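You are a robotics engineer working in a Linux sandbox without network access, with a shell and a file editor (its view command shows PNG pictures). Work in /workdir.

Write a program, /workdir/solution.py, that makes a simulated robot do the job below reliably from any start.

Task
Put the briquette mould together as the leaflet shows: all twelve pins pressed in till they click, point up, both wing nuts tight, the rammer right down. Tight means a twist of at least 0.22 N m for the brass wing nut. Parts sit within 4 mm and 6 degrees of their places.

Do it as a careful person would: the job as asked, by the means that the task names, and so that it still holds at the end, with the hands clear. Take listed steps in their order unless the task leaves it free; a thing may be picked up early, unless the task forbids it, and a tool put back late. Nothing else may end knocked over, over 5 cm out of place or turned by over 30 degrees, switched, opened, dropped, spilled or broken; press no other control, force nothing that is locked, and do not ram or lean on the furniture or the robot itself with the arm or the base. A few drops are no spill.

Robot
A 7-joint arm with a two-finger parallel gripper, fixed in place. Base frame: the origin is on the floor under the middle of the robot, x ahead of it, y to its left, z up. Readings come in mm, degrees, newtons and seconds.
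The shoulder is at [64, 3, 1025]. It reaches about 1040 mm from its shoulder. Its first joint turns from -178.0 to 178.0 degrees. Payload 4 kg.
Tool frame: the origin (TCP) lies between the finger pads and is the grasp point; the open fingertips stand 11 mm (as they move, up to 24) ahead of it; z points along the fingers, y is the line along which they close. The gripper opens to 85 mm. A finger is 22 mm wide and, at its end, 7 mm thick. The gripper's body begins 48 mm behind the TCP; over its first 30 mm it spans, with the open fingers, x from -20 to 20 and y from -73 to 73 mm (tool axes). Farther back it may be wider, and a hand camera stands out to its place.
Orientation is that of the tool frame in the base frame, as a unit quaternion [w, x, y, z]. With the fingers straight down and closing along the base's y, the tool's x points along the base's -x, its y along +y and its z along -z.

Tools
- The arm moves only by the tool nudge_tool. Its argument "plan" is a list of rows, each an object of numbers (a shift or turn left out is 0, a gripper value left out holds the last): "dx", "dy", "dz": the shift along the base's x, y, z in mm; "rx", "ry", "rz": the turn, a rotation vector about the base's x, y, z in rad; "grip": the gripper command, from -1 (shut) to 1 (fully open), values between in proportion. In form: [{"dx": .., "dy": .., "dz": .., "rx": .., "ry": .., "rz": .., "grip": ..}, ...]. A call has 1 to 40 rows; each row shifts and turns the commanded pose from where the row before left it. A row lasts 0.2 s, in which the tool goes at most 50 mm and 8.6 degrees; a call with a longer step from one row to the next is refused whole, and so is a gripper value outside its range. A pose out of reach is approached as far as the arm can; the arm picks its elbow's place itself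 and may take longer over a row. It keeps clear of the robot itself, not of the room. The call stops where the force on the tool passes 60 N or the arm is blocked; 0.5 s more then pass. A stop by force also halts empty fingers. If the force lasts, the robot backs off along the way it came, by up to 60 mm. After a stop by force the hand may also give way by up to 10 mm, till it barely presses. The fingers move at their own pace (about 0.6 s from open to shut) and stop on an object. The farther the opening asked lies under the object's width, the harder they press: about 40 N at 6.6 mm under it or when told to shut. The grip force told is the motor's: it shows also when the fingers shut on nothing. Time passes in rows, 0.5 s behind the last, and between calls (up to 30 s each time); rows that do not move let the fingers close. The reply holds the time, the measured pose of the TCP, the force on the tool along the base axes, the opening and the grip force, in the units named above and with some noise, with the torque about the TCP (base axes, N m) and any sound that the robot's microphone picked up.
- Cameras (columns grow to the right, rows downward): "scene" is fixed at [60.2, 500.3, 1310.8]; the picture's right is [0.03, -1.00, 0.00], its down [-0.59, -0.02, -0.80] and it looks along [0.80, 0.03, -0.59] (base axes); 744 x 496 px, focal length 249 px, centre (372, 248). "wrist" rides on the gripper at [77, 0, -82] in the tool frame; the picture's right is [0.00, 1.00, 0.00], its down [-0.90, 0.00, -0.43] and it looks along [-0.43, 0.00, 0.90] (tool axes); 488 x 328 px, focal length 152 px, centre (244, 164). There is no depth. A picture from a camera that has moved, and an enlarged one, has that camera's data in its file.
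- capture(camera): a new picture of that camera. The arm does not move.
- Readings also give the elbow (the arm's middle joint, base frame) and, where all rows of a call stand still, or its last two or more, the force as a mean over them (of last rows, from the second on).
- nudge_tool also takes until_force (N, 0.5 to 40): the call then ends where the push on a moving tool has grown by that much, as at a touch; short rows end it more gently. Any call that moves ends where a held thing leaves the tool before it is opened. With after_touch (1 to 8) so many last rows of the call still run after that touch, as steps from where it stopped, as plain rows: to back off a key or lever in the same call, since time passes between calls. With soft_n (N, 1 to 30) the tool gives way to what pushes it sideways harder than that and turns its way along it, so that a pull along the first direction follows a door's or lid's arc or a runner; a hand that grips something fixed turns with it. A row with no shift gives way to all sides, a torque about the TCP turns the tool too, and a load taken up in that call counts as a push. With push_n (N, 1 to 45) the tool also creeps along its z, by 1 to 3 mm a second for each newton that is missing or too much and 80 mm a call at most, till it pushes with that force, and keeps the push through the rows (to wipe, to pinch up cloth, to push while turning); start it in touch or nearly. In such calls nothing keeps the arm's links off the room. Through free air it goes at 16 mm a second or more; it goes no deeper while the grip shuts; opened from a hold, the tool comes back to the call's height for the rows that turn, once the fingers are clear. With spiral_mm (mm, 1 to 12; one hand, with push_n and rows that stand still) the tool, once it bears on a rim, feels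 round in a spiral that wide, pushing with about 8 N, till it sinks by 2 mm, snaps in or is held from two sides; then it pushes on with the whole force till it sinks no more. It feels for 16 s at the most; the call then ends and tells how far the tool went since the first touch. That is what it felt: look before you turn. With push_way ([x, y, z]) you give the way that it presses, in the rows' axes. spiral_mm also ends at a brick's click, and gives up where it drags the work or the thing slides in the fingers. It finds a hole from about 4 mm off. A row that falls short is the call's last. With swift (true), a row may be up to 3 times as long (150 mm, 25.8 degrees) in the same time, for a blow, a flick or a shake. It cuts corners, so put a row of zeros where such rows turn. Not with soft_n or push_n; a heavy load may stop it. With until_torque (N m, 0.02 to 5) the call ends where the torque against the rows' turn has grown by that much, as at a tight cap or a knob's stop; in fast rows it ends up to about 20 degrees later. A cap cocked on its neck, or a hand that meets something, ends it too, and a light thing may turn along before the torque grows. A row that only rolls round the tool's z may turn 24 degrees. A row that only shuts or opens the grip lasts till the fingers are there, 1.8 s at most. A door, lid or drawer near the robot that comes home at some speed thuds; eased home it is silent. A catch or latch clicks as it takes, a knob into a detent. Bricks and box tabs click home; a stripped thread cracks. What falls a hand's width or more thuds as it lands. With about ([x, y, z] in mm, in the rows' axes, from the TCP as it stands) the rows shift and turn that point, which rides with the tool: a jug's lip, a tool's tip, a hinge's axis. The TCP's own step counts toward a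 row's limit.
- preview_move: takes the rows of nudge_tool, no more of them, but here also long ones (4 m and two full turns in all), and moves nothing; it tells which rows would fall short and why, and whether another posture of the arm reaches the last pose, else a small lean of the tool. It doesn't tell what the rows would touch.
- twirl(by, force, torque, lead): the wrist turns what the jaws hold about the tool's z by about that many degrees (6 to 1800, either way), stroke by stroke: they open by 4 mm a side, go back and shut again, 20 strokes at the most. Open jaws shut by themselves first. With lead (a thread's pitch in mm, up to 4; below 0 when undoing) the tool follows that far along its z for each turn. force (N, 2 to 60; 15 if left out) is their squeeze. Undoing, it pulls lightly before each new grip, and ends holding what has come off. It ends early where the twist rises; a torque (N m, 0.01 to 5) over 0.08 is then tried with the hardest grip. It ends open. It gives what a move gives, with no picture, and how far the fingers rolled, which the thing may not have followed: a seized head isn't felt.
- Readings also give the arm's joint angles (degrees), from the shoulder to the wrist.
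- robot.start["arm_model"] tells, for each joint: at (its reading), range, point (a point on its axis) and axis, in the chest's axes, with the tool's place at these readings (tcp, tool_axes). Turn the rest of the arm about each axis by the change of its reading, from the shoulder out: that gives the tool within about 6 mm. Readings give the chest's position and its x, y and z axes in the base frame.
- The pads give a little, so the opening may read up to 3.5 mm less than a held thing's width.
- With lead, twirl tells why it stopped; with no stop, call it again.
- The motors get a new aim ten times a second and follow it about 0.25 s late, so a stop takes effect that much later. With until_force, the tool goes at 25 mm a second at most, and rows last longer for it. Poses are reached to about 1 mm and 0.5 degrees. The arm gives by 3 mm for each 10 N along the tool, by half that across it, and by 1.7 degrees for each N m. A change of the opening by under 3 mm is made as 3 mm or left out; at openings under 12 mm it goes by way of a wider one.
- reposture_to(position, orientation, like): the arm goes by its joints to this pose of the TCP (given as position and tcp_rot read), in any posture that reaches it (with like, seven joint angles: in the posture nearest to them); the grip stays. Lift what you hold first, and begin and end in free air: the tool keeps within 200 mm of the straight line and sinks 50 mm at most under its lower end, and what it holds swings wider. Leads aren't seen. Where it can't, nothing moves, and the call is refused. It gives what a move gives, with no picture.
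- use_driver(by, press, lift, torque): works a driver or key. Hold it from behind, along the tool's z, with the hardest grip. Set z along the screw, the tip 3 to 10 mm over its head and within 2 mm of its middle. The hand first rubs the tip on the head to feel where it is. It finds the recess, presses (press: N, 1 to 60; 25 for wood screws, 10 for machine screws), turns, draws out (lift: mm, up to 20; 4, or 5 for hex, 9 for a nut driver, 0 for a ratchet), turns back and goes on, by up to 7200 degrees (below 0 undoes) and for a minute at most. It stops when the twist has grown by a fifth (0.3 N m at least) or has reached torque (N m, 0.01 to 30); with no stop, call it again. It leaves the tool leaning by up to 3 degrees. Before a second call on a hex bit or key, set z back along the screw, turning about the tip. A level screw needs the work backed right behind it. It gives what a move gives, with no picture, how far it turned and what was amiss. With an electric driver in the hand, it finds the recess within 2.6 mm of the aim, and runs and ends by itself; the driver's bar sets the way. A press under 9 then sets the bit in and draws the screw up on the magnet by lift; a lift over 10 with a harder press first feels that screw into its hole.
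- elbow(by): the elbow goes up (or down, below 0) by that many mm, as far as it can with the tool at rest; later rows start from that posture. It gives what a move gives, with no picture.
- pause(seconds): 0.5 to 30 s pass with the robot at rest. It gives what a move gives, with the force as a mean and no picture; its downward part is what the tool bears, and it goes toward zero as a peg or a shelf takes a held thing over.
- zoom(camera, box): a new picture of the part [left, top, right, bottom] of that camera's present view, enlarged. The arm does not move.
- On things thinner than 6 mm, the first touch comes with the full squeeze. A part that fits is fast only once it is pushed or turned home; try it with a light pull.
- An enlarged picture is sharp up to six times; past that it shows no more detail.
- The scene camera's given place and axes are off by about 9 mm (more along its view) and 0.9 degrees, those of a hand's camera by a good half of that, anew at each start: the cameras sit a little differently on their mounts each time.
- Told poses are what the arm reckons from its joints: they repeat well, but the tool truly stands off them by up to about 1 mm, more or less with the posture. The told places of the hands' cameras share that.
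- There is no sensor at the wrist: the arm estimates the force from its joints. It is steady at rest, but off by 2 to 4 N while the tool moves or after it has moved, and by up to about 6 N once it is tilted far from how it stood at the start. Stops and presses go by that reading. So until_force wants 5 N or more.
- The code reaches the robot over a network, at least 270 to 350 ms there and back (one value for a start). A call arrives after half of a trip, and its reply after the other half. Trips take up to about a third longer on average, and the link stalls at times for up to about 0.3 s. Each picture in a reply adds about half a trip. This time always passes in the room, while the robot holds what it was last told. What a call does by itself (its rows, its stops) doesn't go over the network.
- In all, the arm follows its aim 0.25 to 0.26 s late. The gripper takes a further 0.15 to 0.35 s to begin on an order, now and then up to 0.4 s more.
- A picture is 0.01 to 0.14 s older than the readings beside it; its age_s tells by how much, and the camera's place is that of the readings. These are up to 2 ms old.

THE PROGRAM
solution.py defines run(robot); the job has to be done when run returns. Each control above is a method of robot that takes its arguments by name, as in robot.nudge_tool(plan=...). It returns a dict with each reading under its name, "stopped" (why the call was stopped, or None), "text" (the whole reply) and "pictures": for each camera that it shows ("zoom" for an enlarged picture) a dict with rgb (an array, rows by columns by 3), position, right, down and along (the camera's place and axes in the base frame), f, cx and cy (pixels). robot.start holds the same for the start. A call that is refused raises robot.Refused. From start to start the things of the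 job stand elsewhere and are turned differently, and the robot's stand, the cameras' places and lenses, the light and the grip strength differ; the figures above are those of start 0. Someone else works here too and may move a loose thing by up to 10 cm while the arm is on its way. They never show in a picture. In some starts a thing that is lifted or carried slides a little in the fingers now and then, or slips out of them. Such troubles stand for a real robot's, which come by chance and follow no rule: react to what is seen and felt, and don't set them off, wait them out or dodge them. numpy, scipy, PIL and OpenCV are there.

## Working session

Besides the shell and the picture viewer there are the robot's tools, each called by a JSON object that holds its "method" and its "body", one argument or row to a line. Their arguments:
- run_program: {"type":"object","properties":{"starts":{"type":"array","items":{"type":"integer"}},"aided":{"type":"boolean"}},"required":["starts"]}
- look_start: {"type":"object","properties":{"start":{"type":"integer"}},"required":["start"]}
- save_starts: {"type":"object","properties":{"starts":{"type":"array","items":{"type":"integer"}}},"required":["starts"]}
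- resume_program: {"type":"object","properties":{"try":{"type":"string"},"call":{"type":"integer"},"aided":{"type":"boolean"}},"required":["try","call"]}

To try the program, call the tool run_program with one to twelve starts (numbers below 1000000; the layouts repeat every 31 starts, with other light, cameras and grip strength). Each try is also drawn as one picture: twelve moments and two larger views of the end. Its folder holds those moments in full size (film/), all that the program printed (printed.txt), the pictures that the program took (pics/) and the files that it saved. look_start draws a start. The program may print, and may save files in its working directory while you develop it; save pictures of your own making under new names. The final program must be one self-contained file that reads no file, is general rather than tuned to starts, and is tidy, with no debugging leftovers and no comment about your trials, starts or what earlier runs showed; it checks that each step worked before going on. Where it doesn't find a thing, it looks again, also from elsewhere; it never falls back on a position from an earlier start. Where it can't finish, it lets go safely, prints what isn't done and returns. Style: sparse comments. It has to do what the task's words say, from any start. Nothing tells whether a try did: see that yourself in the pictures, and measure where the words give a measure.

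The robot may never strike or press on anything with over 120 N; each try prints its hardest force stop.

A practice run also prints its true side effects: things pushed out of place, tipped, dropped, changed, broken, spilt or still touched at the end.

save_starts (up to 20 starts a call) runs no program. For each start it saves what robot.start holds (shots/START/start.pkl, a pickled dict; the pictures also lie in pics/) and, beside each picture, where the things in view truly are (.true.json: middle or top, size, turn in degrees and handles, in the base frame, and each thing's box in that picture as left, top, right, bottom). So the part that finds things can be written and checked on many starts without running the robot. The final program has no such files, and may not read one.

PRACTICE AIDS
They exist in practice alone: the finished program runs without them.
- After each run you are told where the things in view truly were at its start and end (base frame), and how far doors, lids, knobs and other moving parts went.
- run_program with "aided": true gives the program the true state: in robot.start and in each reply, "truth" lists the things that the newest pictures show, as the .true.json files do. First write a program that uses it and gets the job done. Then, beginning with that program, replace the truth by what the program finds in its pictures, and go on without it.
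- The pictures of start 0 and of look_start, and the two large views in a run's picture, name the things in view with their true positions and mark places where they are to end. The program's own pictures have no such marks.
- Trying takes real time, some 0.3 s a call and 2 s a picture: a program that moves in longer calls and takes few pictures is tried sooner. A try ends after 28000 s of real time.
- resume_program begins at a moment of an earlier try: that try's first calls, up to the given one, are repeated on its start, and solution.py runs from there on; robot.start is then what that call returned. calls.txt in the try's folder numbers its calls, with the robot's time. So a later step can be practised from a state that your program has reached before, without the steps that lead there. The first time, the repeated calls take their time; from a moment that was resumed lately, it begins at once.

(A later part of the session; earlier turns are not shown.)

```bash
cd /workdir; wc -l src/*.py; cat dev/full.sh dev/again.sh dev/build.sh; cat /tmp/x1.py; cat dev/sab.py
```

```text
  101 src/a_geom.py
  279 src/b_view.py
   95 src/c_parts.py
  134 src/c_pin.py
  127 src/d_nut.py
  111 src/d_room.py
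  173 src/e_arm.py
  294 src/f_bench.py
  682 src/g_job.py
   31 src/z_run.py
 2027 total
# full.sh [extra dev file]: the whole job under the spy
cd /workdir
( [ -n "$1" ] && cat $1; sed 's/^def run(/def body(/' src/z_run.py; echo 'def run(robot): guarded(body,robot)' ) > /tmp/full.py
[ -n "$1" ] && sed -i 's/^    job = Job(robot)/    job = Job(robot); extra(job)/' /tmp/full.py
sh dev/build.sh /tmp/full.py
# again.sh RUN k [extra dev file]: goes on after the step with that number
cd /workdir
( [ -n "$3" ] && cat $3; sed -e 's/^def run(/def body(/' -e "s/^    job = Job(robot)/    job = restore(robot)${3:+; extra(job)}/" -e "s/in enumerate(steps):/in list(enumerate(steps))[$2+1:]:/" src/z_run.py; echo 'def run(robot): guarded(body,robot)' ) > /tmp/again.py
python dev/resume.py $1 $2 /tmp/again.py
# build.sh [dev script]: sources + dev wrapper + script -> solution.py ; no argument: the final program
cd /workdir
if [ -z "$1" ]; then cat src/[a-z]_*.py | grep -v '# dev$' > solution.py; else cat src/[a-y]_*.py dev/wrap.py $1 > solution.py; fi
python -m py_compile solution.py && wc -l solution.py
def sabotage(j,odds,seed):
    """drops held things now and then"""
    arm=j.arm; rng=np.random.default_rng(seed); run0=arm.run
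    def run(poses,width=None,**kw):
        if j.held and not kw and width is None and len(poses)>6 and rng.random()<odds.get(j.held[0].split()[0],0):
            m=int(rng.uniform(0,1)*(len(poses)-3))
            if m and run0(poses[:m]): return True
            run0(poses[m:m+3],j.held_width+12); arm.grip(0); note('SABOTAGE',j.held[0],m,len(poses),apply(inv(j.base),(arm.pose@j.held[1])[:3,3])); arm.reply['stopped']='left the tool'; return True
        return run0(poses,width,**kw)
    arm.run=run
def extra(j): sabotage(j,dict(pin=0.1,lifter=0.4,barrel=0.3,nut=0.25,rammer=0.4),int(abs(j.arm.aim[0,3]*10+j.arm.wide['rgb'].sum()))%9999)
def sabotage(j,odds,seed):
    """drops held things now and then"""
    arm=j.arm; rng=np.random.default_rng(seed); run0=arm.run
    def run(poses,width=None,**kw):
        if j.held and not kw and width is None and len(poses)>6 and rng.random()<odds.get(j.held[0].split()[0],0):
            m=int(rng.uniform(0,1)*(len(poses)-3))
            if m and run0(poses[:m]): return True
            run0(poses[m:m+3],j.held_width+12); arm.grip(0); note('SABOTAGE',j.held[0],m,len(poses),apply(inv(j.base),(arm.pose@j.held[1])[:3,3])); arm.reply['stopped']='left the tool'; return True
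        return run0(poses,width,**kw)
    arm.run=run
```

```bash
cd /workdir; cat src/g_job.py
```

```text
ASIDE = polar(np.repeat([0.0, 2.0, 0.0, 4.0], [1, 6, 1, 6]), np.arange(0, 840, 60))


class Job(Bench):
    """The steps of the leaflet."""
    SHAPES = {"lifter": lifter_shape(), "barrel": barrel_shape(), "rammer": rammer_shape()}

    # ---- finding the parts

    def survey(self):
        """Finds the board, and roughly what stands on it."""
        places = [self.on_base(x, 70, -BASE_THICK) for x in (-260, 20, 300)]
        views = [self.view(p, 900, 0, -12, 190, 0) for p in places]
        guess = self.base @ shift(0, 60, -BASE_THICK)
        T, share = fit(views, board_shape(), guess, (30, 30, 0.05, 0.02, 0.02, 30), (20, 10, 5, 3, 2))
        note('board', between(guess, T), share)  # dev
        self.things["board"] = stand(T[:3, 3], yaw_of(T)) if share > 0.5 else guess
        found = [(name, *f) for name in self.SHAPES for v, p in zip(views, places) for f in self.guesses(name, v, p, 260)]
        for name, T, score in sorted(found, key=lambda f: -f[2]):
            if name not in self.things and not self.taken(name, T):
                self.things[name] = T
                note('survey', name, pp(T), score, truth(name))  # dev
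        return True

    def taken(self, name, T):
        return any(gap(T[:3, 3], self.things[other][:3, 3]) < 40 for other in self.SHAPES if other != name and other in self.things)

    def guesses(self, name, view, place, half):
        """Likely poses of the part about that place and their scores, best first."""
        found = search([view], self.SHAPES[name], np.r_[place[:2], self.level(-BASE_THICK)], half)
        return sorted(((T, score - 0.15 * self.taken(name, T)) for T, score in found if score > 0.25), key=lambda f: -f[1])

    def places(self, name, likely):
        """Where to look for a part: where it was lost or is likely to be, then all over the board."""
        first = ([self.lost_at.pop(name)] if name in self.lost_at else []) + [likely]
        spots = [self.on_base(x, y) for y in (40, 190, -80) for x in (-380, -190, 0, 190, 380)]
        return [np.r_[p[:2], self.level(-BASE_THICK)] for p in first + sorted(spots, key=lambda p: gap(p, first[0]))]

    def measure(self, name, guess):
        """The part's pose from two close views, and the share of its edges that match."""
        shape, middle = self.SHAPES[name], apply(guess, [0, 0, 0.6 * self.SHAPES[name].level + 15 * (name == "rammer")])
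        views = [self.view(middle, 108, side, 16, 125, 0) for side in (-50, 50)]
        level = fit(views, shape, stand(guess[:3, 3], yaw_of(guess)), LEVEL, (8, 5, 3, 1.5, 1))
        best = fit(views, shape, guess, FREE, (8, 5, 3, 1.5, 1))
        for lean in polar(9.0, np.arange(0, 360, 60)) if max(best[1], level[1]) < 0.65 else ():
            best = max(best, fit(views, shape, moved(guess, np.r_[0, 0, 0, lean]), FREE, (10, 6, 4, 3, 1.5, 1)), key=lambda f: f[1])
        return level if level[1] > best[1] - 0.06 else best

    def locate(self, name):
        for place in self.places(name, self.things.get(name, self.base)[:3, 3]):
            for guess, score in self.guesses(name, self.view(place, 190, 0, -5, 150, 0), place, 190)[:2]:
                T, share = self.measure(name, guess)
                note('locate', name, score, pp(T), share, truth(name))  # dev
                if share > 0.46:
                    self.things[name] = T
                    return T
        raise Trouble(f"the {name} was not found")

    def keep_base(self):
        """With a part in the hand, makes sure of where the base is."""
        arm, (name, held) = self.arm, self.held
        view = arm.look(self.on_base(0, 0), 140)
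        for P in self.bulk(name, arm.pose @ held):
            view.hide(P)
        if not self.see_base(view):
            self.let_go()
            self.follow_base()
            raise Snag("the base has moved")

    def follow_base(self):
        for side in (0, 40, -40):
            if self.see_base(self.view(self.on_base(0, 0), 115, side, 0, 135, 0)):
                return
            for T in self.base_in(self.arm.look(), self.on_base(0, 0), 200, 2.5, (0,))[:1]:
                self.things["base"] = T @ turn(z=180 * (abs(wrap(yaw_of(T) - yaw_of(self.base))) > 90))
        raise Trouble("the base was lost from sight")

    def hover(self, shape, goal):
        """Carries the part there, and looks how it sits in the fingers and where the base is."""
        self.see_held(shape)
        self.carry(goal)
        self.see_held(shape)
        self.keep_base()

    def see_held(self, shape):
        arm, (name, held) = self.arm, self.held
        known = arm.pose @ held
        T, share = fit([self.look_at(name, known)], shape, known, (5, 5, 3, 5, 5, 10), (8, 5, 3, 1.5, 1))
        note('held', name, between(known, T), share, pp(T), truth(name, T[:3, 3], 70))  # dev
        if share > 0.5:
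            self.held = name, inv(arm.pose) @ T
        return share > 0.5

    def slip_on(self, shape, seat, clear, stops):
        """Lowers the held part over the pins to its seat on the base, looking again at each height in stops."""
        for aside in ((0, 0), (1.5, 0), (-1.5, 0), (0, 1.5), (0, -1.5)):
            self.hover(shape, self.base @ shift(z=clear) @ seat)
            for height in stops:
                left = self.lower(self.base @ shift(*aside, height) @ seat, 10, 0 if height else 10)
                note('slip on', self.held[0], height, left, self.arm.reply['force'], truth(self.held[0]))  # dev
                if left > 8:
                    break
                if height == stops[-1]:
                    return
                self.see_held(shape)
        raise Snag(f"the {self.held[0]} does not go down")

    def check_seat(self, name, seat, presses):
        """Looks whether the part lies on its seat, and presses it down at those points of it if it sits high."""
        for last in (False, False, True):
            T, share = self.measure(name, self.base @ seat)
            middle = shift(z=self.SHAPES[name].level)
            off = between(self.base @ seat @ middle, T @ middle)
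            note('seat', name, off, share, truth(name))  # dev
            if share > 0.45 and norm(off[:3]) < 3.5 and norm(off[3:]) < 4:
                self.things[name] = self.base @ seat
                self.fitted.add(name)
                return True
            for p in () if last else presses:
                self.press_on(apply(self.base @ seat, p) + 45 * UP)
            self.follow_base()
        self.things[name] = T
        return False

    def attempt(self, step, tries=10):
        """Repeats a step till it says that it has worked."""
        why = "it did not work after several tries"
        for _ in range(tries):
            try:
                if step():
                    self.tried = []
                    return
            except Snag as snag:
                why = str(snag)
                note('SNAG', why)  # dev
                self.let_go()
        raise Trouble(why)

    # ---- the pins

    def pin_views(self, place):
        return [self.view(place, 135, side, lean, STUD_TOP + 55, 0) for side, lean in ((0, -12), (-45, 8), (45, 8))]

    def find_pins(self):
        for x, y in ((-230, 0), (230, 0), (-200, 130), (200, 130), (0, 160)):
            place = self.on_base(x, y, PIN_LENGTH - BASE_THICK)
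            rack, score = find_rack(self.pin_views(place), place, 170)
            note('rack', pp(inv(self.base) @ rack), score)  # dev
            if score > 0.33:
                self.things["rack"] = rack
                for tip in apply(rack, RACK):
                    self.add_pin(stand(tip - PIN_LENGTH * UP))
                return True
        raise Trouble("the pins were not found")

    def loose_pins(self):
        return [name for name in self.things if name.startswith("pin")]

    def add_pin(self, T):
        self.things[next(f"pin {k}" for k in range(99) if f"pin {k}" not in self.things)] = T

    def off_known_pins(self, *places):
        """True if none of the places lies in a pin or stud that is already known."""
        known = [self.things[name] for name in self.loose_pins()]
        known += [self.base @ shift(*HOLES[k] - PIN_DEPTH * UP) for k in self.seated]
        known += [self.base @ shift(x, 0, STUD_TOP - PIN_LENGTH) for x in (-STUD_AT, STUD_AT)]
        return all(off_pin(K, p) > 8 for K in known for p in places)

    def measure_pin(self, rough):
        """The pose of a pin not yet known that stands or lies about there, or None."""
        tip, middle = apply(rough, np.outer((PIN_LENGTH, 50), UP))
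        views = [self.view(middle, 58, side, lean, 115, 0) for side, lean in ((-60, 22), (0, -8), (60, 22))]
        tips = find_tips(views, tip, 24, np.arange(-15, 16, 1.5)) if lean_of(rough) < 45 else []
        found = [(T, share - 0.58) for T, share in (fit_standing_pin(views, p) for p in list(filter(self.off_known_pins, tips))[:2]) if share]
        if all(margin < 0.15 for _, margin in found):
            ground = Relief(middle, self.level(-BASE_THICK - BOARD_THICK), [self.bulk(name)[0] for name in ("board", "rack", "base")])
            T, share = fit_lying_pin(views, ground, middle)
            found.append((T, share - 0.4 - 0.15 * (lean_of(T) < 45)))
        note('measure pin', lean_of(rough) < 45, [(round(s, 2), apply(inv(self.base) @ T, [0, 0, 42.5]).round(), round(lean_of(T))) for T, s in found], truth('pin', middle, 22))  # dev
        found = [(T, margin) for T, margin in found if margin > 0 and self.off_known_pins(*apply(T, np.outer((10, 40, 70), UP)))]
        return max(found, key=lambda f: f[1])[0] if found else None

    def recount_pins(self, everywhere):
        """Looks for pins till all twelve are accounted for."""
        if not self.pins_missing():
            return
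        self.follow_base()
        places = self.places("pin", self.base[:3, 3])
        places.insert(1, np.r_[self.things["rack"][:2, 3], places[0][2]])
        for place in places if everywhere else places[:3]:
            views, found = self.pin_views(place), []
            for rough in spot_pins(views, place, 135):
                mark = apply(rough, (PIN_LENGTH - 3 if lean_of(rough) < 45 else PIN_LENGTH / 2) * UP)
                if self.off_known_pins(mark):
                    found.append((rough, mark, fit_standing_pin(views, mark + 3 * UP, ((0, 1), (7, 6)))[1] if lean_of(rough) < 45 else 0.62))
            for rough, mark, _ in sorted(found, key=lambda f: -f[2])[:5]:
                if self.off_known_pins(mark) and (T := self.measure_pin(rough)) is not None:
                    self.add_pin(T)
                    if not self.pins_missing():
                        return

    def pins_missing(self):
        return len(self.loose_pins()) + len(self.seated) < len(HOLES)

    def pin_spots(self, name, room, reach):
        """A few level places with that much room for a pin, and their costs.

        The best are near, within reach, away from the edge and from tall things, and open toward the robot."""
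        relief, board = self.relief(name), self.things["board"]
        spots = np.r_[apply(board, box(np.arange(-420, 421, 15), np.arange(-110, 120, 15), (0,))),
                      apply(self.things["rack"], box((-44, 0, 44), (-25, 25), (-70,)))]

        def around(radius):
            return relief.height(spots[:, None] + disc(radius)) - spots[:, 2:]
        costs = (gap(spots, self.things[name][:3, 3]) / 300 + 0.03 * np.maximum(gap(spots, self.arm.shoulder) - reach, 0)
                 + 0.5 * (around(85).max(1) > 30) + 0.03 * np.maximum(-70 - apply(inv(board), spots)[:, 1], 0))
        toward = (self.arm.shoulder - spots) * [1, 1, 0] / gap(spots, self.arm.shoulder)[:, None]
        for back in (70, 110, 150):
            costs += 0.7 * (relief.height((spots + back * toward)[:, None] + disc(40)).max(1) - spots[:, 2] > back - 50)
        costs[(abs(around(room)).max(1) > 1) | (around(45).max(1) > 30)] = np.inf
        chosen = []
        while len(chosen) < 4 and costs.min() < np.inf:
            chosen.append((spots[costs.argmin()], costs.min()))
            costs[gap(spots, chosen[-1][0]) < 80] = np.inf
        return chosen

    def right_pin(self, name):
        """Stands the pin where the hand can take it from above, or else lays it down flat end away. False if it can't be gripped."""
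        rough = self.things.pop(name)
        self.lost_at["pin"], T = rough[:3, 3], self.measure_pin(rough)
        if T is None:
            return True
        relief, self.things[name], points = self.relief(), T, skin(PIN.pieces, 2.0)
        across = stand(T[:3, 3], heading(T[:, 2])) @ turn(y=lean_of(T))
        rolls = (0, -8, 8, -16, 16, -26, 26) if lean_of(T) > 60 else range(-80, 91, 20)
        grasps = [g for z in (6, 14, 28, 42, 54, 64, 72) for roll in rolls for g in pinches(
            apply(T, points[abs(points[:, 2] - z) < 10]), apply(T, z * UP), (across @ turn(z=roll))[:3, 1], 12.0, relief, 0.03 * abs(z - 50))]
        axis = apply(T, np.outer(np.arange(0, 86, 5), UP))
        grasps = [g for g in grasps if not (abs(apply(shift(z=75) @ inv(g.tool), axis)) < (28, 40, 33)).all(1).any()]
        upright = [(stand(p, a), cost) for p, cost in self.pin_spots(name, 22, 690) for a in range(0, 360, 20)]
        lying = [(stand(p + 6 * UP, self.arm.azimuth(p) + 180 + a) @ turn(y=90) @ turn(z=roll) @ inv(across) @ T @ shift(z=-PIN_LENGTH / 2), cost + abs(a) / 30)
                 for p, cost in self.pin_spots(name, 52, 760) for a in (0, 25, -25, 50, -50, 90, -90, 180) for roll in (0, -20, 20)]
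        for goals in (upright, lying):
            grasp, goal, _ = self.choose(name, grasps, [G for G, _ in goals], (15, 30), costs=[cost for _, cost in goals])
            note('right pin', name, len(grasps), grasp and (round(tilt_of(grasp.tool)), round(grasp.cost, 1), round(lean_of(goal)), apply(inv(self.base), goal[:3, 3]).round()))  # dev
            if grasp:
                if self.take(name, grasp, PIN):
                    self.set_down(goal)
                return True
        return False

    def hole_yaw(self, k):
        """The fingers close along the ring of holes; the pin sits in them toward its middle."""
        inward = heading(self.on_base(0, 0) - apply(self.base, HOLES[k]))
        facing = abs(wrap(inward - self.arm.azimuth(self.on_base(0, 0)))) < 90
        return (inward, 4.0) if facing else (inward + 180, -4.0)

    def take_pin(self, name, k):
        """Takes a standing pin by its top, in the way that suits the hole. False if the pin is not yet in the hand."""
        arm, relief, known = self.arm, self.relief(name), self.things[name]
        top = known @ stand(PIN_LENGTH * UP, -yaw_of(known))
        yaw, offset = self.hole_yaw(k)

        def grasp(above=0.0):
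            return top @ down([0, 0, above - PIN_GRIP], yaw, tilt) @ shift(-offset, 0, -tip_ahead(12))
        ways = [(0, yaw + a) for a in (0, 30, -30, 60, -60, 90, -90)] + [(t, arm.azimuth(top[:3, 3])) for t in (6, 10, 14)]
        for tilt, yaw in ways if lean_of(known) < 30 else ():
< truncated lines 270-407 >
...tilts, depths):
        """Grasps of the wall, with the part of the pads that is below the rim centred on it."""
        pad = box(np.linspace(-11, 11, 12), (0,), -np.arange(37.0))
        for tilt in tilts:
            for depth in depths:
                tip = down([0, 0, -depth], 0, tilt)
                below = apply(tip, pad)[apply(tip, pad)[:, 2] < 0, 0]
                if apply(tip, [-14, 0, -42])[2] > 3:
                    tool = shift(-(below.min() + below.max()) / 2) @ tip @ shift(z=-tip_ahead(3))
                    for a, flip in [(a, flip) for a in angles for flip in (-90, 90)]:
                        yield Grasp(T @ stand(polar(BARREL_WALL - 0.4, a, BARREL_HIGH), a + flip) @ tool, 3.5, 20, -0.15 * depth)

    def fit_barrel(self):
        shape = self.SHAPES["barrel"]
        self.follow_base()
        T = self.locate("barrel")
        seats = [self.base @ shift(z=LIFTER_THICK) @ turn(z=a) for a in (0, 180)]
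        grasp, goal, _ = self.choose("barrel", list(self.wall_grasps(T, (-90, 90), (0, 8, 16), (17, 14))),
                                     [shift(z=8) @ S for S in seats], (40, 80))
        if grasp is None:
            return self.fetch_barrel(T)
        seat = inv(self.base) @ shift(z=-8) @ goal
        note('grasp', apply(inv(T), grasp.tool[:3, 3]), yaw_of(inv(T) @ grasp.tool), tilt_of(grasp.tool))  # dev
        if not self.take("barrel", grasp, shape):
            return False
        self.slip_on(shape, seat, PIN_LENGTH, (30, 0))
        self.release(7, 45)
        return self.check_seat("barrel", seat, [(0, y, BARREL_HIGH) for y in (-BARREL_WALL, BARREL_WALL)])

    def fetch_barrel(self, T):
        """Stands the barrel nearer, where the hand can take it from straight above."""
        spot = self.free_spot("barrel", 62, self.on_base(200, -40))
        goals = [stand(spot, yaw_of(self.base) + a) for a in (0, 180, 30, 210, -30, 150)]
        goals = [G for G in goals if self.relief("barrel").above(np.concatenate(self.bulk("barrel", shift(z=1) @ G))) > 0]
        grasps = list(self.wall_grasps(T, [a for a in range(0, 360, 10) if 25 < a % 180 < 155], range(0, 66, 5), (20, 16, 12, 9, 6)))
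        grasp, goal, _ = self.choose("barrel", grasps, goals, (40, 30), self.bulk("barrel")[1:])
        if grasp is None:
            raise Trouble("the barrel cannot be reached")
        note('grasp', apply(inv(T), grasp.tool[:3, 3]), yaw_of(inv(T) @ grasp.tool), tilt_of(grasp.tool), 'to', pp(inv(self.base) @ goal))  # dev
        if self.take("barrel", grasp, self.SHAPES["barrel"]):
            self.see_held(self.SHAPES["barrel"])
            self.set_down(goal)
        return False

    # ---- the wing nuts

    def measure_nut(self, name, near):
        """True if a nut other than the one already known lies there."""
        above = max(105, near[2] - self.level() + 45)
        for ways in (((-60, 25), (0, -8), (60, 25)), ((-90, 12), (-20, 20), (35, 10))):
            T, share = find_nut([self.view(near, 36, side, lean, above, 0) for side, lean in ways], near)
            note('nut', name, near, share, T is not None and (pp(inv(self.base) @ T), T[2, :3].round(2)), truth('nut', near))  # dev
            if not 0.25 < share < 0.65:
                break
            near = np.r_[apply(T, NUT_MIDDLE)[:2], near[2]]
        if share > 0.6 and all(norm(apply(T, NUT_MIDDLE) - p) > 9 for p in self.nuts()):
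            self.things[name] = T
        return name in self.things

    def nuts(self):
        return [apply(T, NUT_MIDDLE) for name, T in self.things.items() if name.startswith("nut")]

    def locate_nut(self, name):
        near = self.on_base(370, -50)
        if name in self.things:
            near = apply(self.things.pop(name), NUT_MIDDLE)
            if self.measure_nut(name, near):
                return True
        tried = []
        for place in self.places("nut", near):
            for p in sorted(spot_nuts(self.view(place, 150, 0, -5, 150, 0), place[2] + 6), key=lambda p: gap(p, place)):
                fresh = all(gap(p, q) > 18 for q in tried + self.nuts())
                if fresh and abs(apply(inv(self.things["board"]), p)[1]) < 270 and gap(p, self.arm.shoulder) < 980:
                    tried.append(p)
                    if self.measure_nut(name, p):
                        return True
        return False

    def nut_grasps(self, name, most_askew):
        T, relief, points, grasps = self.things[name], self.relief(name), skin(NUT_PIECES), []
        for met, axis, askew in nut_holds(points):
            side = met @ axis
            middle = met.mean(0) + ((side.min() + side.max()) / 2 - side.mean()) * axis
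            if askew <= most_askew and abs(T[2, :3] @ axis) < 0.75:
                grasps += pinches(apply(T, points), apply(T, middle), T[:3, :3] @ axis, np.ptp(side), relief, 0.08 * askew)
        return grasps

    def lying_goals(self, name, spot, upright):
        """Ways to lay the nut at the spot with the same side up, and what it would cost to stand it up from each."""
        T = self.things[name]
        roll = 180 - np.copysign(90 - np.copysign(17, T[2, 0]), T[2, 1])
        goals = [stand(spot + HUB_RADIUS * UP, a) @ turn(y=90) @ turn(z=roll) @ shift(*-NUT_MIDDLE) for a in range(0, 360, 15)]
        self.things[name], costs = goals[0], []
        grasps = self.nut_grasps(name, 0)
        for G in goals:
            self.things[name] = G
            turned = [Grasp(G @ inv(goals[0]) @ g.tool, g.width, g.opening, g.cost) for g in grasps]
            costs.append(min(self.choose(name, turned, upright[::2])[2], 6))
        self.things[name] = T
        return goals, list(ndimage.uniform_filter1d(np.array(costs, float) - min(costs), 3, mode="wrap"))

    def right_nut(self, name):
        """Stands the nut on its hub near the robot, or else lays it there so that this can be done next."""
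        T, spot = self.things[name], self.free_spot(name, 50, self.on_base(175, -50))
        upright = [stand(spot, a) for a in range(0, 360, 15)]
        grasp, goal, cost = self.choose(name, self.nut_grasps(name, 20), upright)
        note('upright', grasp and (round(grasp.width), round(grasp.cost, 1), round(tilt_of(grasp.tool)), round(tilt_of(goal @ inv(T) @ grasp.tool))), cost)  # dev
        if cost > -1.5:
            goals, costs = self.lying_goals(name, spot, upright)
            other = self.choose(name, self.nut_grasps(name, 50), goals, costs=costs)
            grasp, goal, cost = other if other[2] < cost - 2 else (grasp, goal, cost)
            note('flat', grasp and (round(grasp.width), round(grasp.cost, 1), round(tilt_of(grasp.tool)), round(tilt_of(goal @ inv(T) @ grasp.tool))), cost)  # dev
        if grasp is None:
            raise Trouble("a wing nut cannot be reached")
        if self.take(name, grasp, NUT):
            self.see_held(NUT)
            self.set_down(goal)

    def find_nuts(self):
        for name in ("nut 0", "nut 1"):
            if name not in self.things:
                self.locate_nut(name)
        return True

    def fit_nut(self, name, x):
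        """Takes an upright nut by its hub and runs it down the stud at x."""
        if not self.locate_nut(name):
            raise Trouble("a wing nut was not found")
        T = self.things[name]
        if gap(T[:3, 3], self.on_base(x, 0)) < 5 and T[2, 3] > self.level(NUT_SEAT - 3):
            return self.go_to_nut(name, x) and self.run_down(name, x)
        grasps = [Grasp(stand(T[:3, 3], yaw_of(T)) @ down([0, 0, 3], a) @ shift(z=-tip_ahead(16.6)), 16.6, 30) for a in (0, 180)]
        stud = self.on_base(x, 0, STUD_TOP + 5)
        grasp = self.choose(name, grasps, [stand(stud, a) for a in range(0, 360, 60)])[0] if lean_of(T) < 8 else None
        if grasp is None:
            self.right_nut(name)
            return False
        self.things[name] = stand(T[:3, 3], yaw_of(T))
        if not self.take(name, grasp, NUT):
            return False
        self.start_nut(x)
        return self.run_down(name, x)

    def twist(self, axis, by, step, still=2, **stops):
        """Turns the hand about the stud, following its thread. True if it was stopped."""
        arm, angles = self.arm, np.linspace(0, by, int(abs(by) / step) + 2)[1:]
        poses = [stand(axis + PITCH * a / 360 * UP, a) @ shift(*-axis) @ arm.aim for a in angles]
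        return arm.run(poses + poses[-1:] * still, **stops)

    def start_nut(self, x):
        """Sets the held nut on the stud and turns it till a light pull shows that the thread has it."""
        arm = self.arm
        yaw = arm.azimuth(self.on_base(x, 0)) + 90 + yaw_of(arm.pose @ self.held[1]) - arm.roll_of(arm.pose)
        across = apply(inv(self.base), arm.aim[:3, 3])[0] * x < 0
        behind_barrel = [self.on_base(s * 0.8 * x, 88) for s in (-1, 1)]
        self.carry(stand(self.on_base(x, 0, STUD_TOP + 12), yaw), [behind_barrel if across else ()])
        self.keep_base()
        for aside in ASIDE:
            goal = stand(self.on_base(x, 0, STUD_TOP) + aside, yaw)
            left = self.lower(goal, 6, 14)
            self.twist(self.on_base(x, 0), -179, 12, until_torque=0.6)
            low, before = arm.aim, arm.pose[2, 3]
            held = arm.move(shift(z=12) @ low, step=1.5, until_force=7)
            note('stud', left, held, arm.pose[2, 3] - before, arm.reply['force'], arm.width)  # dev
            self.check_hold()
            if held:
                arm.move(low, still=1)
                name, held = self.held
                self.things[name], self.held = arm.pose @ held, None
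                return
            arm.move(shift(z=10) @ goal @ inv(self.held[1]), still=1)
        raise Snag("a wing nut does not take the thread")

    def see_nut(self, name, axis):
        """Measures the height and turn of the nut on its stud. False if it is not there."""
        known = stand(np.r_[axis[:2], self.things[name][2, 3]], yaw_of(self.things[name]))
        view, best = self.arm.look(known[:3, 3] + NUT_MIDDLE, 30), (known, 0.0)
        for a in (0, 30, -30, 60, -60, 90):
            if best[1] < 0.75:
                best = max(best, fit([view], NUT, known @ turn(z=a), (0.5, 0.5, 5, 0.5, 0.5, 10), (3, 2, 1, 1)), key=lambda f: f[1])
        self.things[name] = stand(np.r_[axis[:2], best[0][2, 3]], yaw_of(best[0]))
        note('on stud', best[0][2, 3] - self.level(), best[1], between(known, best[0])[[0, 1, 5]], self.arm.reply['moment'][2])  # dev
        return best[1] > 0.45

    def go_to_nut(self, name, x):
        self.follow_base()
        axis, T = self.on_base(x, 0), self.things[name]
        az = self.arm.azimuth(axis)
        self.travel(down(np.r_[axis[:2], T[2, 3] + 35], az + wrap(yaw_of(T) - az, 180)), 50)
        return True

    def stroke(self, name, axis, most, step):
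        """Takes the hub of the nut on its stud and turns it down by that much at most. Returns the turn, and if it was stopped."""
        arm, T, az = self.arm, self.things[name], self.arm.azimuth(axis)
        roll = 70 + wrap(yaw_of(T) - az - 70, 180)
        back, goal = arm.roll_of(arm.aim) - az - roll, down(T[:3, 3] + (3 + tip_ahead(16.6)) * UP, az + roll)
        rolls = [arm.aim @ turn(z=a) for a in np.linspace(0, back, int(abs(back) / 23) + 2)[1:]]
        arm.run(rolls + arm.path(rolls[-1], goal, 15, 5) + [goal])
        arm.settle()
        arm.run([goal] * 2)
        arm.grip(0)
        stopped = self.twist(axis, -min(most, 100 + roll), step, until_torque=0.55)
        by = az + roll - arm.roll_of(arm.pose)
        self.things[name] = T @ stand(-PITCH * by / 360 * UP, -by)
        return by, stopped

    def open_on_nut(self, name, axis):
        self.arm.grip(50)
        if not self.see_nut(name, axis):
            raise Snag("a wing nut was not seen on its stud")
        return self.things[name][2, 3] - self.level(NUT_SEAT)

    def run_down(self, name, x):
        """Turns the nut till it is just over the barrel's ear. Tightened by itself, it would cock the barrel."""
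        axis, heights = self.on_base(x, 0), np.zeros(0)
        for _ in range(30):
            heights = np.r_[heights[-6:], self.open_on_nut(name, axis)]
            left = (np.median(heights) - 0.3) / PITCH * 360
            by, stopped = self.stroke(name, axis, min(left, 179), 12) if left > 25 else (0, True)
            heights -= PITCH * by / 360
            if stopped:
                self.arm.grip(50)
                self.arm.rise(45)
                return True
        raise Trouble("a wing nut does not run down its stud")

    def tighten(self, name, x):
        self.go_to_nut(name, x)
        arm, axis, idle = self.arm, self.on_base(x, 0), [self.arm.reply["moment"][2]]
        for _ in range(12):
            self.open_on_nut(name, axis)
            idle.append(arm.reply["moment"][2])
            stopped = self.stroke(name, axis, 179, 8)[1]
            held = inv(arm.pose) @ self.things[name]
            tight = (stopped or arm.reply["moment"][2] - np.mean(idle) > 0.4) and self.ease_home(axis, np.mean(idle))
            self.things[name] = arm.pose @ held
            if tight:
                self.twist(axis, 3, 3)
                if self.open_on_nut(name, axis) < 1.8:
                    arm.rise(45)
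                    return True
        raise Trouble("a wing nut does not get tight on the barrel's ear")

    def ease_home(self, axis, idle):
        """Turns on in small steps. True once the twist is well above what is asked, False if it stays slack."""
        twists, tight = [], False
        while len(twists) < 15:
            self.twist(axis, -4, 5, 4)
            twists.append(self.arm.reply["moment"][2] - idle)
            tight = twists[-1] > 0.9 or np.sum(twists[-2:]) > 2 * 0.62
            if tight or len(twists) > 2 and np.mean(twists[-3:]) < 0.25:
                break
        note('tighten', np.array(twists) * 10, self.arm.width, self.arm.heard, truth('nut', axis), truth('barrel'))  # dev
        return tight

    # ---- the rammer

    def fit_rammer(self):
        shape = self.SHAPES["rammer"]
        self.follow_base()
        T = self.locate("rammer")
        grasps = [Grasp(T @ down([0, 0, KNOB_AT], yaw, tilt) @ shift(z=10 - tip_ahead(34)), 34, 56)
                  for yaw in range(0, 360, 10) for tilt in range(0, 66, 5)]
        seats = [self.base @ shift(z=LIFTER_THICK) @ turn(z=a) for a in range(0, 360, 90)]
        grasp, goal, _ = self.choose("rammer", grasps, seats, (60, 110))
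        if grasp is None:
            raise Trouble("the rammer cannot be reached")
        seat = inv(self.base) @ goal
        note('grasp', apply(inv(T), grasp.tool[:3, 3]), yaw_of(inv(T) @ grasp.tool), tilt_of(grasp.tool))  # dev
        if not self.take("rammer", grasp, shape):
            return False
        self.slip_on(shape, seat, STUD_TOP + 22, (0,))
        self.release(16, 45)
        top = self.press_on(apply(self.things["rammer"], RAMMER_HIGH * UP), 12) - self.level(LIFTER_THICK + RAMMER_HIGH)
        note('knob', top, truth('rammer'))  # dev
        return top < 3
```

```bash
cd /workdir; sed -n 262,412p src/g_job.py
```

```text
        arm, relief, known = self.arm, self.relief(name), self.things[name]
        top = known @ stand(PIN_LENGTH * UP, -yaw_of(known))
        yaw, offset = self.hole_yaw(k)

        def grasp(above=0.0):
            return top @ down([0, 0, above - PIN_GRIP], yaw, tilt) @ shift(-offset, 0, -tip_ahead(12))
        ways = [(0, yaw + a) for a in (0, 30, -30, 60, -60, 90, -90)] + [(t, arm.azimuth(top[:3, 3])) for t in (6, 10, 14)]
        for tilt, yaw in ways if lean_of(known) < 30 else ():
            if self.can_reach(grasp(), 80) and relief.clearance(grasp(), 12, 26) > 0.5:
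                break
        else:
            if not self.right_pin(name) and not self.in_the_way(name):
                self.put_off[name] = len(self.seated)
            return False
        self.travel(grasp(PIN_GRIP + 32), 26)
        view = arm.look(apply(top, -15 * UP), 25)
        top, share = fit([view], standing_pin_shape(), top, (9, 9, 0.05, 0.5, 0.5, 0.01), (3, 2, 1, 0.7))
        note('pin', name, top[:3, 3] - apply(known, 85 * UP), lean_of(top), share, 'tilt', tilt)  # dev
        self.lost_at["pin"] = self.things.pop(name)[:3, 3]
        if share < 0.45:
            return False
        arm.move(grasp(), step=25, still=1)
        if not 8 < arm.grip(0) < 14:
            arm.grip(26)
            arm.rise(PIN_GRIP + 30)
            return False
        H = inv(arm.pose) @ top @ shift(z=-PIN_LENGTH)
        self.held = name, shift(H[0, 3], 0, H[2, 3]) @ turn(y=heading(-H[[2, 0], 2])) @ turn(x=180)
        self.held_width = arm.width
        arm.move(shift(*28 * top[:3, 2]) @ arm.aim, step=14)
        self.check_hold()
        return True

    def set_pin(self, k):
        """Brings the held pin in from the side, low over the base, and presses it into the hole."""
        arm, corner = self.arm, np.sign(HOLES[k])

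        def over(height, aside=(0, 0)):
            return stand(apply(self.base, HOLES[k] + np.r_[aside[:2], height]), self.hole_yaw(k)[0])
        side = np.sign(apply(inv(self.base), arm.aim[:3, 3])[0])
        lane = [self.on_base(side * 125, corner[1] * 45), self.on_base(side * 60, corner[1] * 45)]
        around = [self.on_base(x * side, corner[1] * 66) for x in (30, -25)]
        self.carry(over(26, 27 * corner), [(), lane, lane + around, lane[1:], lane[1:] + around])
        if not self.see_base():
            self.carry(over(PIN_LENGTH + 20))
            self.keep_base()
            self.carry(over(26, 27 * corner))
        rim = PIN_DEPTH
        for aside in ASIDE:
            left = self.lower(over(-PIN_DEPTH, aside), 12, 10)
            note('in', k, left, arm.heard, arm.reply['force'])  # dev
            clicked, rim, z = arm.clicked, max(rim, left), arm.pose[2, 3]
            if clicked or left < rim - 4:
                clicked |= self.push(22, 13)
                self.check_hold()
                if clicked or left + arm.pose[2, 3] - z < rim - 8:
                    break
            arm.move(shift(z=16) @ arm.aim, step=10, still=1)
        else:
            raise Snag("a pin did not find its hole")
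        arm.grip(16.5)
        self.held = None
        arm.rise(PIN_GRIP + 30)
        if clicked:
            self.seated.append(k)
        return clicked or self.press_home(k)

    def press_home(self, k):
        """Presses on the point of the pin that stands in the hole."""
        arm, hole = self.arm, apply(self.base, HOLES[k])
        self.travel(down(hole + (PIN_LENGTH + 32) * UP, self.hole_yaw(k)[0]), 0)
        arm.touch(30, 6)
        clicked = arm.clicked | self.push(34, 26)
        top = arm.pose[2, 3] - tip_ahead(0) - self.level(PIN_LENGTH - PIN_DEPTH)
        arm.rise(45)
        note('home', k, clicked, top)  # dev
        if clicked or abs(top) < 1.5:
            self.seated.append(k)
        else:
            self.lost_at["pin"] = hole
        return k in self.seated

    def push(self, depth, force):
        """Presses straight down, making up for the way that the arm bends. True at a click."""
        arm = self.arm
        arm.move(shift(*polar(-0.11 * depth, arm.azimuth(arm.aim[:3, 3]), -depth)) @ arm.aim, step=4, until_force=force)
        note('push', arm.heard, between(arm.aim, arm.pose), apply(inv(self.base), arm.pose[:3, 3]), arm.reply['force'])  # dev
        return arm.clicked

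    def fit_pin(self, k):
        self.recount_pins(everywhere=False)
        for name in self.loose_pins():
            for free in set(range(len(HOLES))) - set(self.seated):
                T = self.things.get(name)
                if T is not None and lean_of(T) < 8 and gap(T[:3, 3], apply(self.base, HOLES[free])) < 4 and T[2, 3] < self.level(-3):
                    del self.things[name]
                    self.press_home(free)
        if k in self.seated:
            return True
        if not self.next_pin():
            self.recount_pins(everywhere=True)
        if not self.next_pin():
            raise Trouble("a pin is missing or out of the fingers' reach")
        return self.take_pin(self.next_pin(), k) and self.set_pin(k)

    def in_the_way(self, name):
        return (abs(apply(inv(self.base) @ self.things[name], PIN_LENGTH / 2 * UP)[:2]) < (110, 75)).all()

    def next_pin(self):
        """Pins that are in the way on the base come first, then those that stand, then those that lie."""
        def rank(name):
            T = self.things[name]
            in_rack = min(gap(apply(self.things["rack"], RACK), T[:3, 3])) < 4
            group = 0 if self.in_the_way(name) else 3 if lean_of(T) > 30 else 2 if in_rack else 1
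            return group, gap(T[:3, 3], self.arm.shoulder) + gap(T[:3, 3], self.base[:3, 3])
        return min((name for name in self.loose_pins() if self.put_off.get(name) != len(self.seated)), key=rank, default=None)

    def press_pins(self):
        for k in [0, 1, 2, 3] + sorted(range(4, 12), key=lambda k: -gap(apply(self.base, HOLES[k]), self.arm.shoulder)):
            self.attempt(lambda: self.fit_pin(k), 16)
        return True

    # ---- the lifter

    def fit_lifter(self):
        shape = self.SHAPES["lifter"]
        self.follow_base()
        T = self.locate("lifter")
        grasps = [Grasp(T @ down([0, y, POST_TOP - depth], yaw, tilt) @ shift(z=-tip_ahead(15)), 15, 30,
                        2 * abs(np.sin(np.radians(yaw))) - 0.1 * depth)
                  for y in (-POST_AT, POST_AT) for yaw in range(0, 360, 15) for tilt in range(0, 50, 8) for depth in (26, 22, 18)]
        seats = [self.base @ turn(z=a) for a in (0, 180)]
        grasp, goal, _ = self.choose("lifter", grasps, [shift(z=10) @ S for S in seats], (40, 85), self.bulk("lifter")[:2])
        if grasp is None:
            raise Trouble("the lifter cannot be reached")
        seat = inv(self.base) @ shift(z=-10) @ goal
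        note('grasp', apply(inv(T), grasp.tool[:3, 3]), yaw_of(inv(T) @ grasp.tool), tilt_of(grasp.tool))  # dev
        if not self.take("lifter", grasp, shape):
            return False
        self.slip_on(shape, seat, PIN_LENGTH + 5, (10,))
        self.release(8, 75)
        return self.check_seat("lifter", seat, [(0, y, POST_TOP) for y in (-POST_AT, POST_AT)])

    # ---- the barrel

    def wall_grasps(self, T, angles, tilts, depths):
        """Grasps of the wall, with the part of the pads that is below the rim centred on it."""
        pad = box(np.linspace(-11, 11, 12), (0,), -np.arange(37.0))
        for tilt in tilts:
            for depth in depths:
                tip = down([0, 0, -depth], 0, tilt)
```

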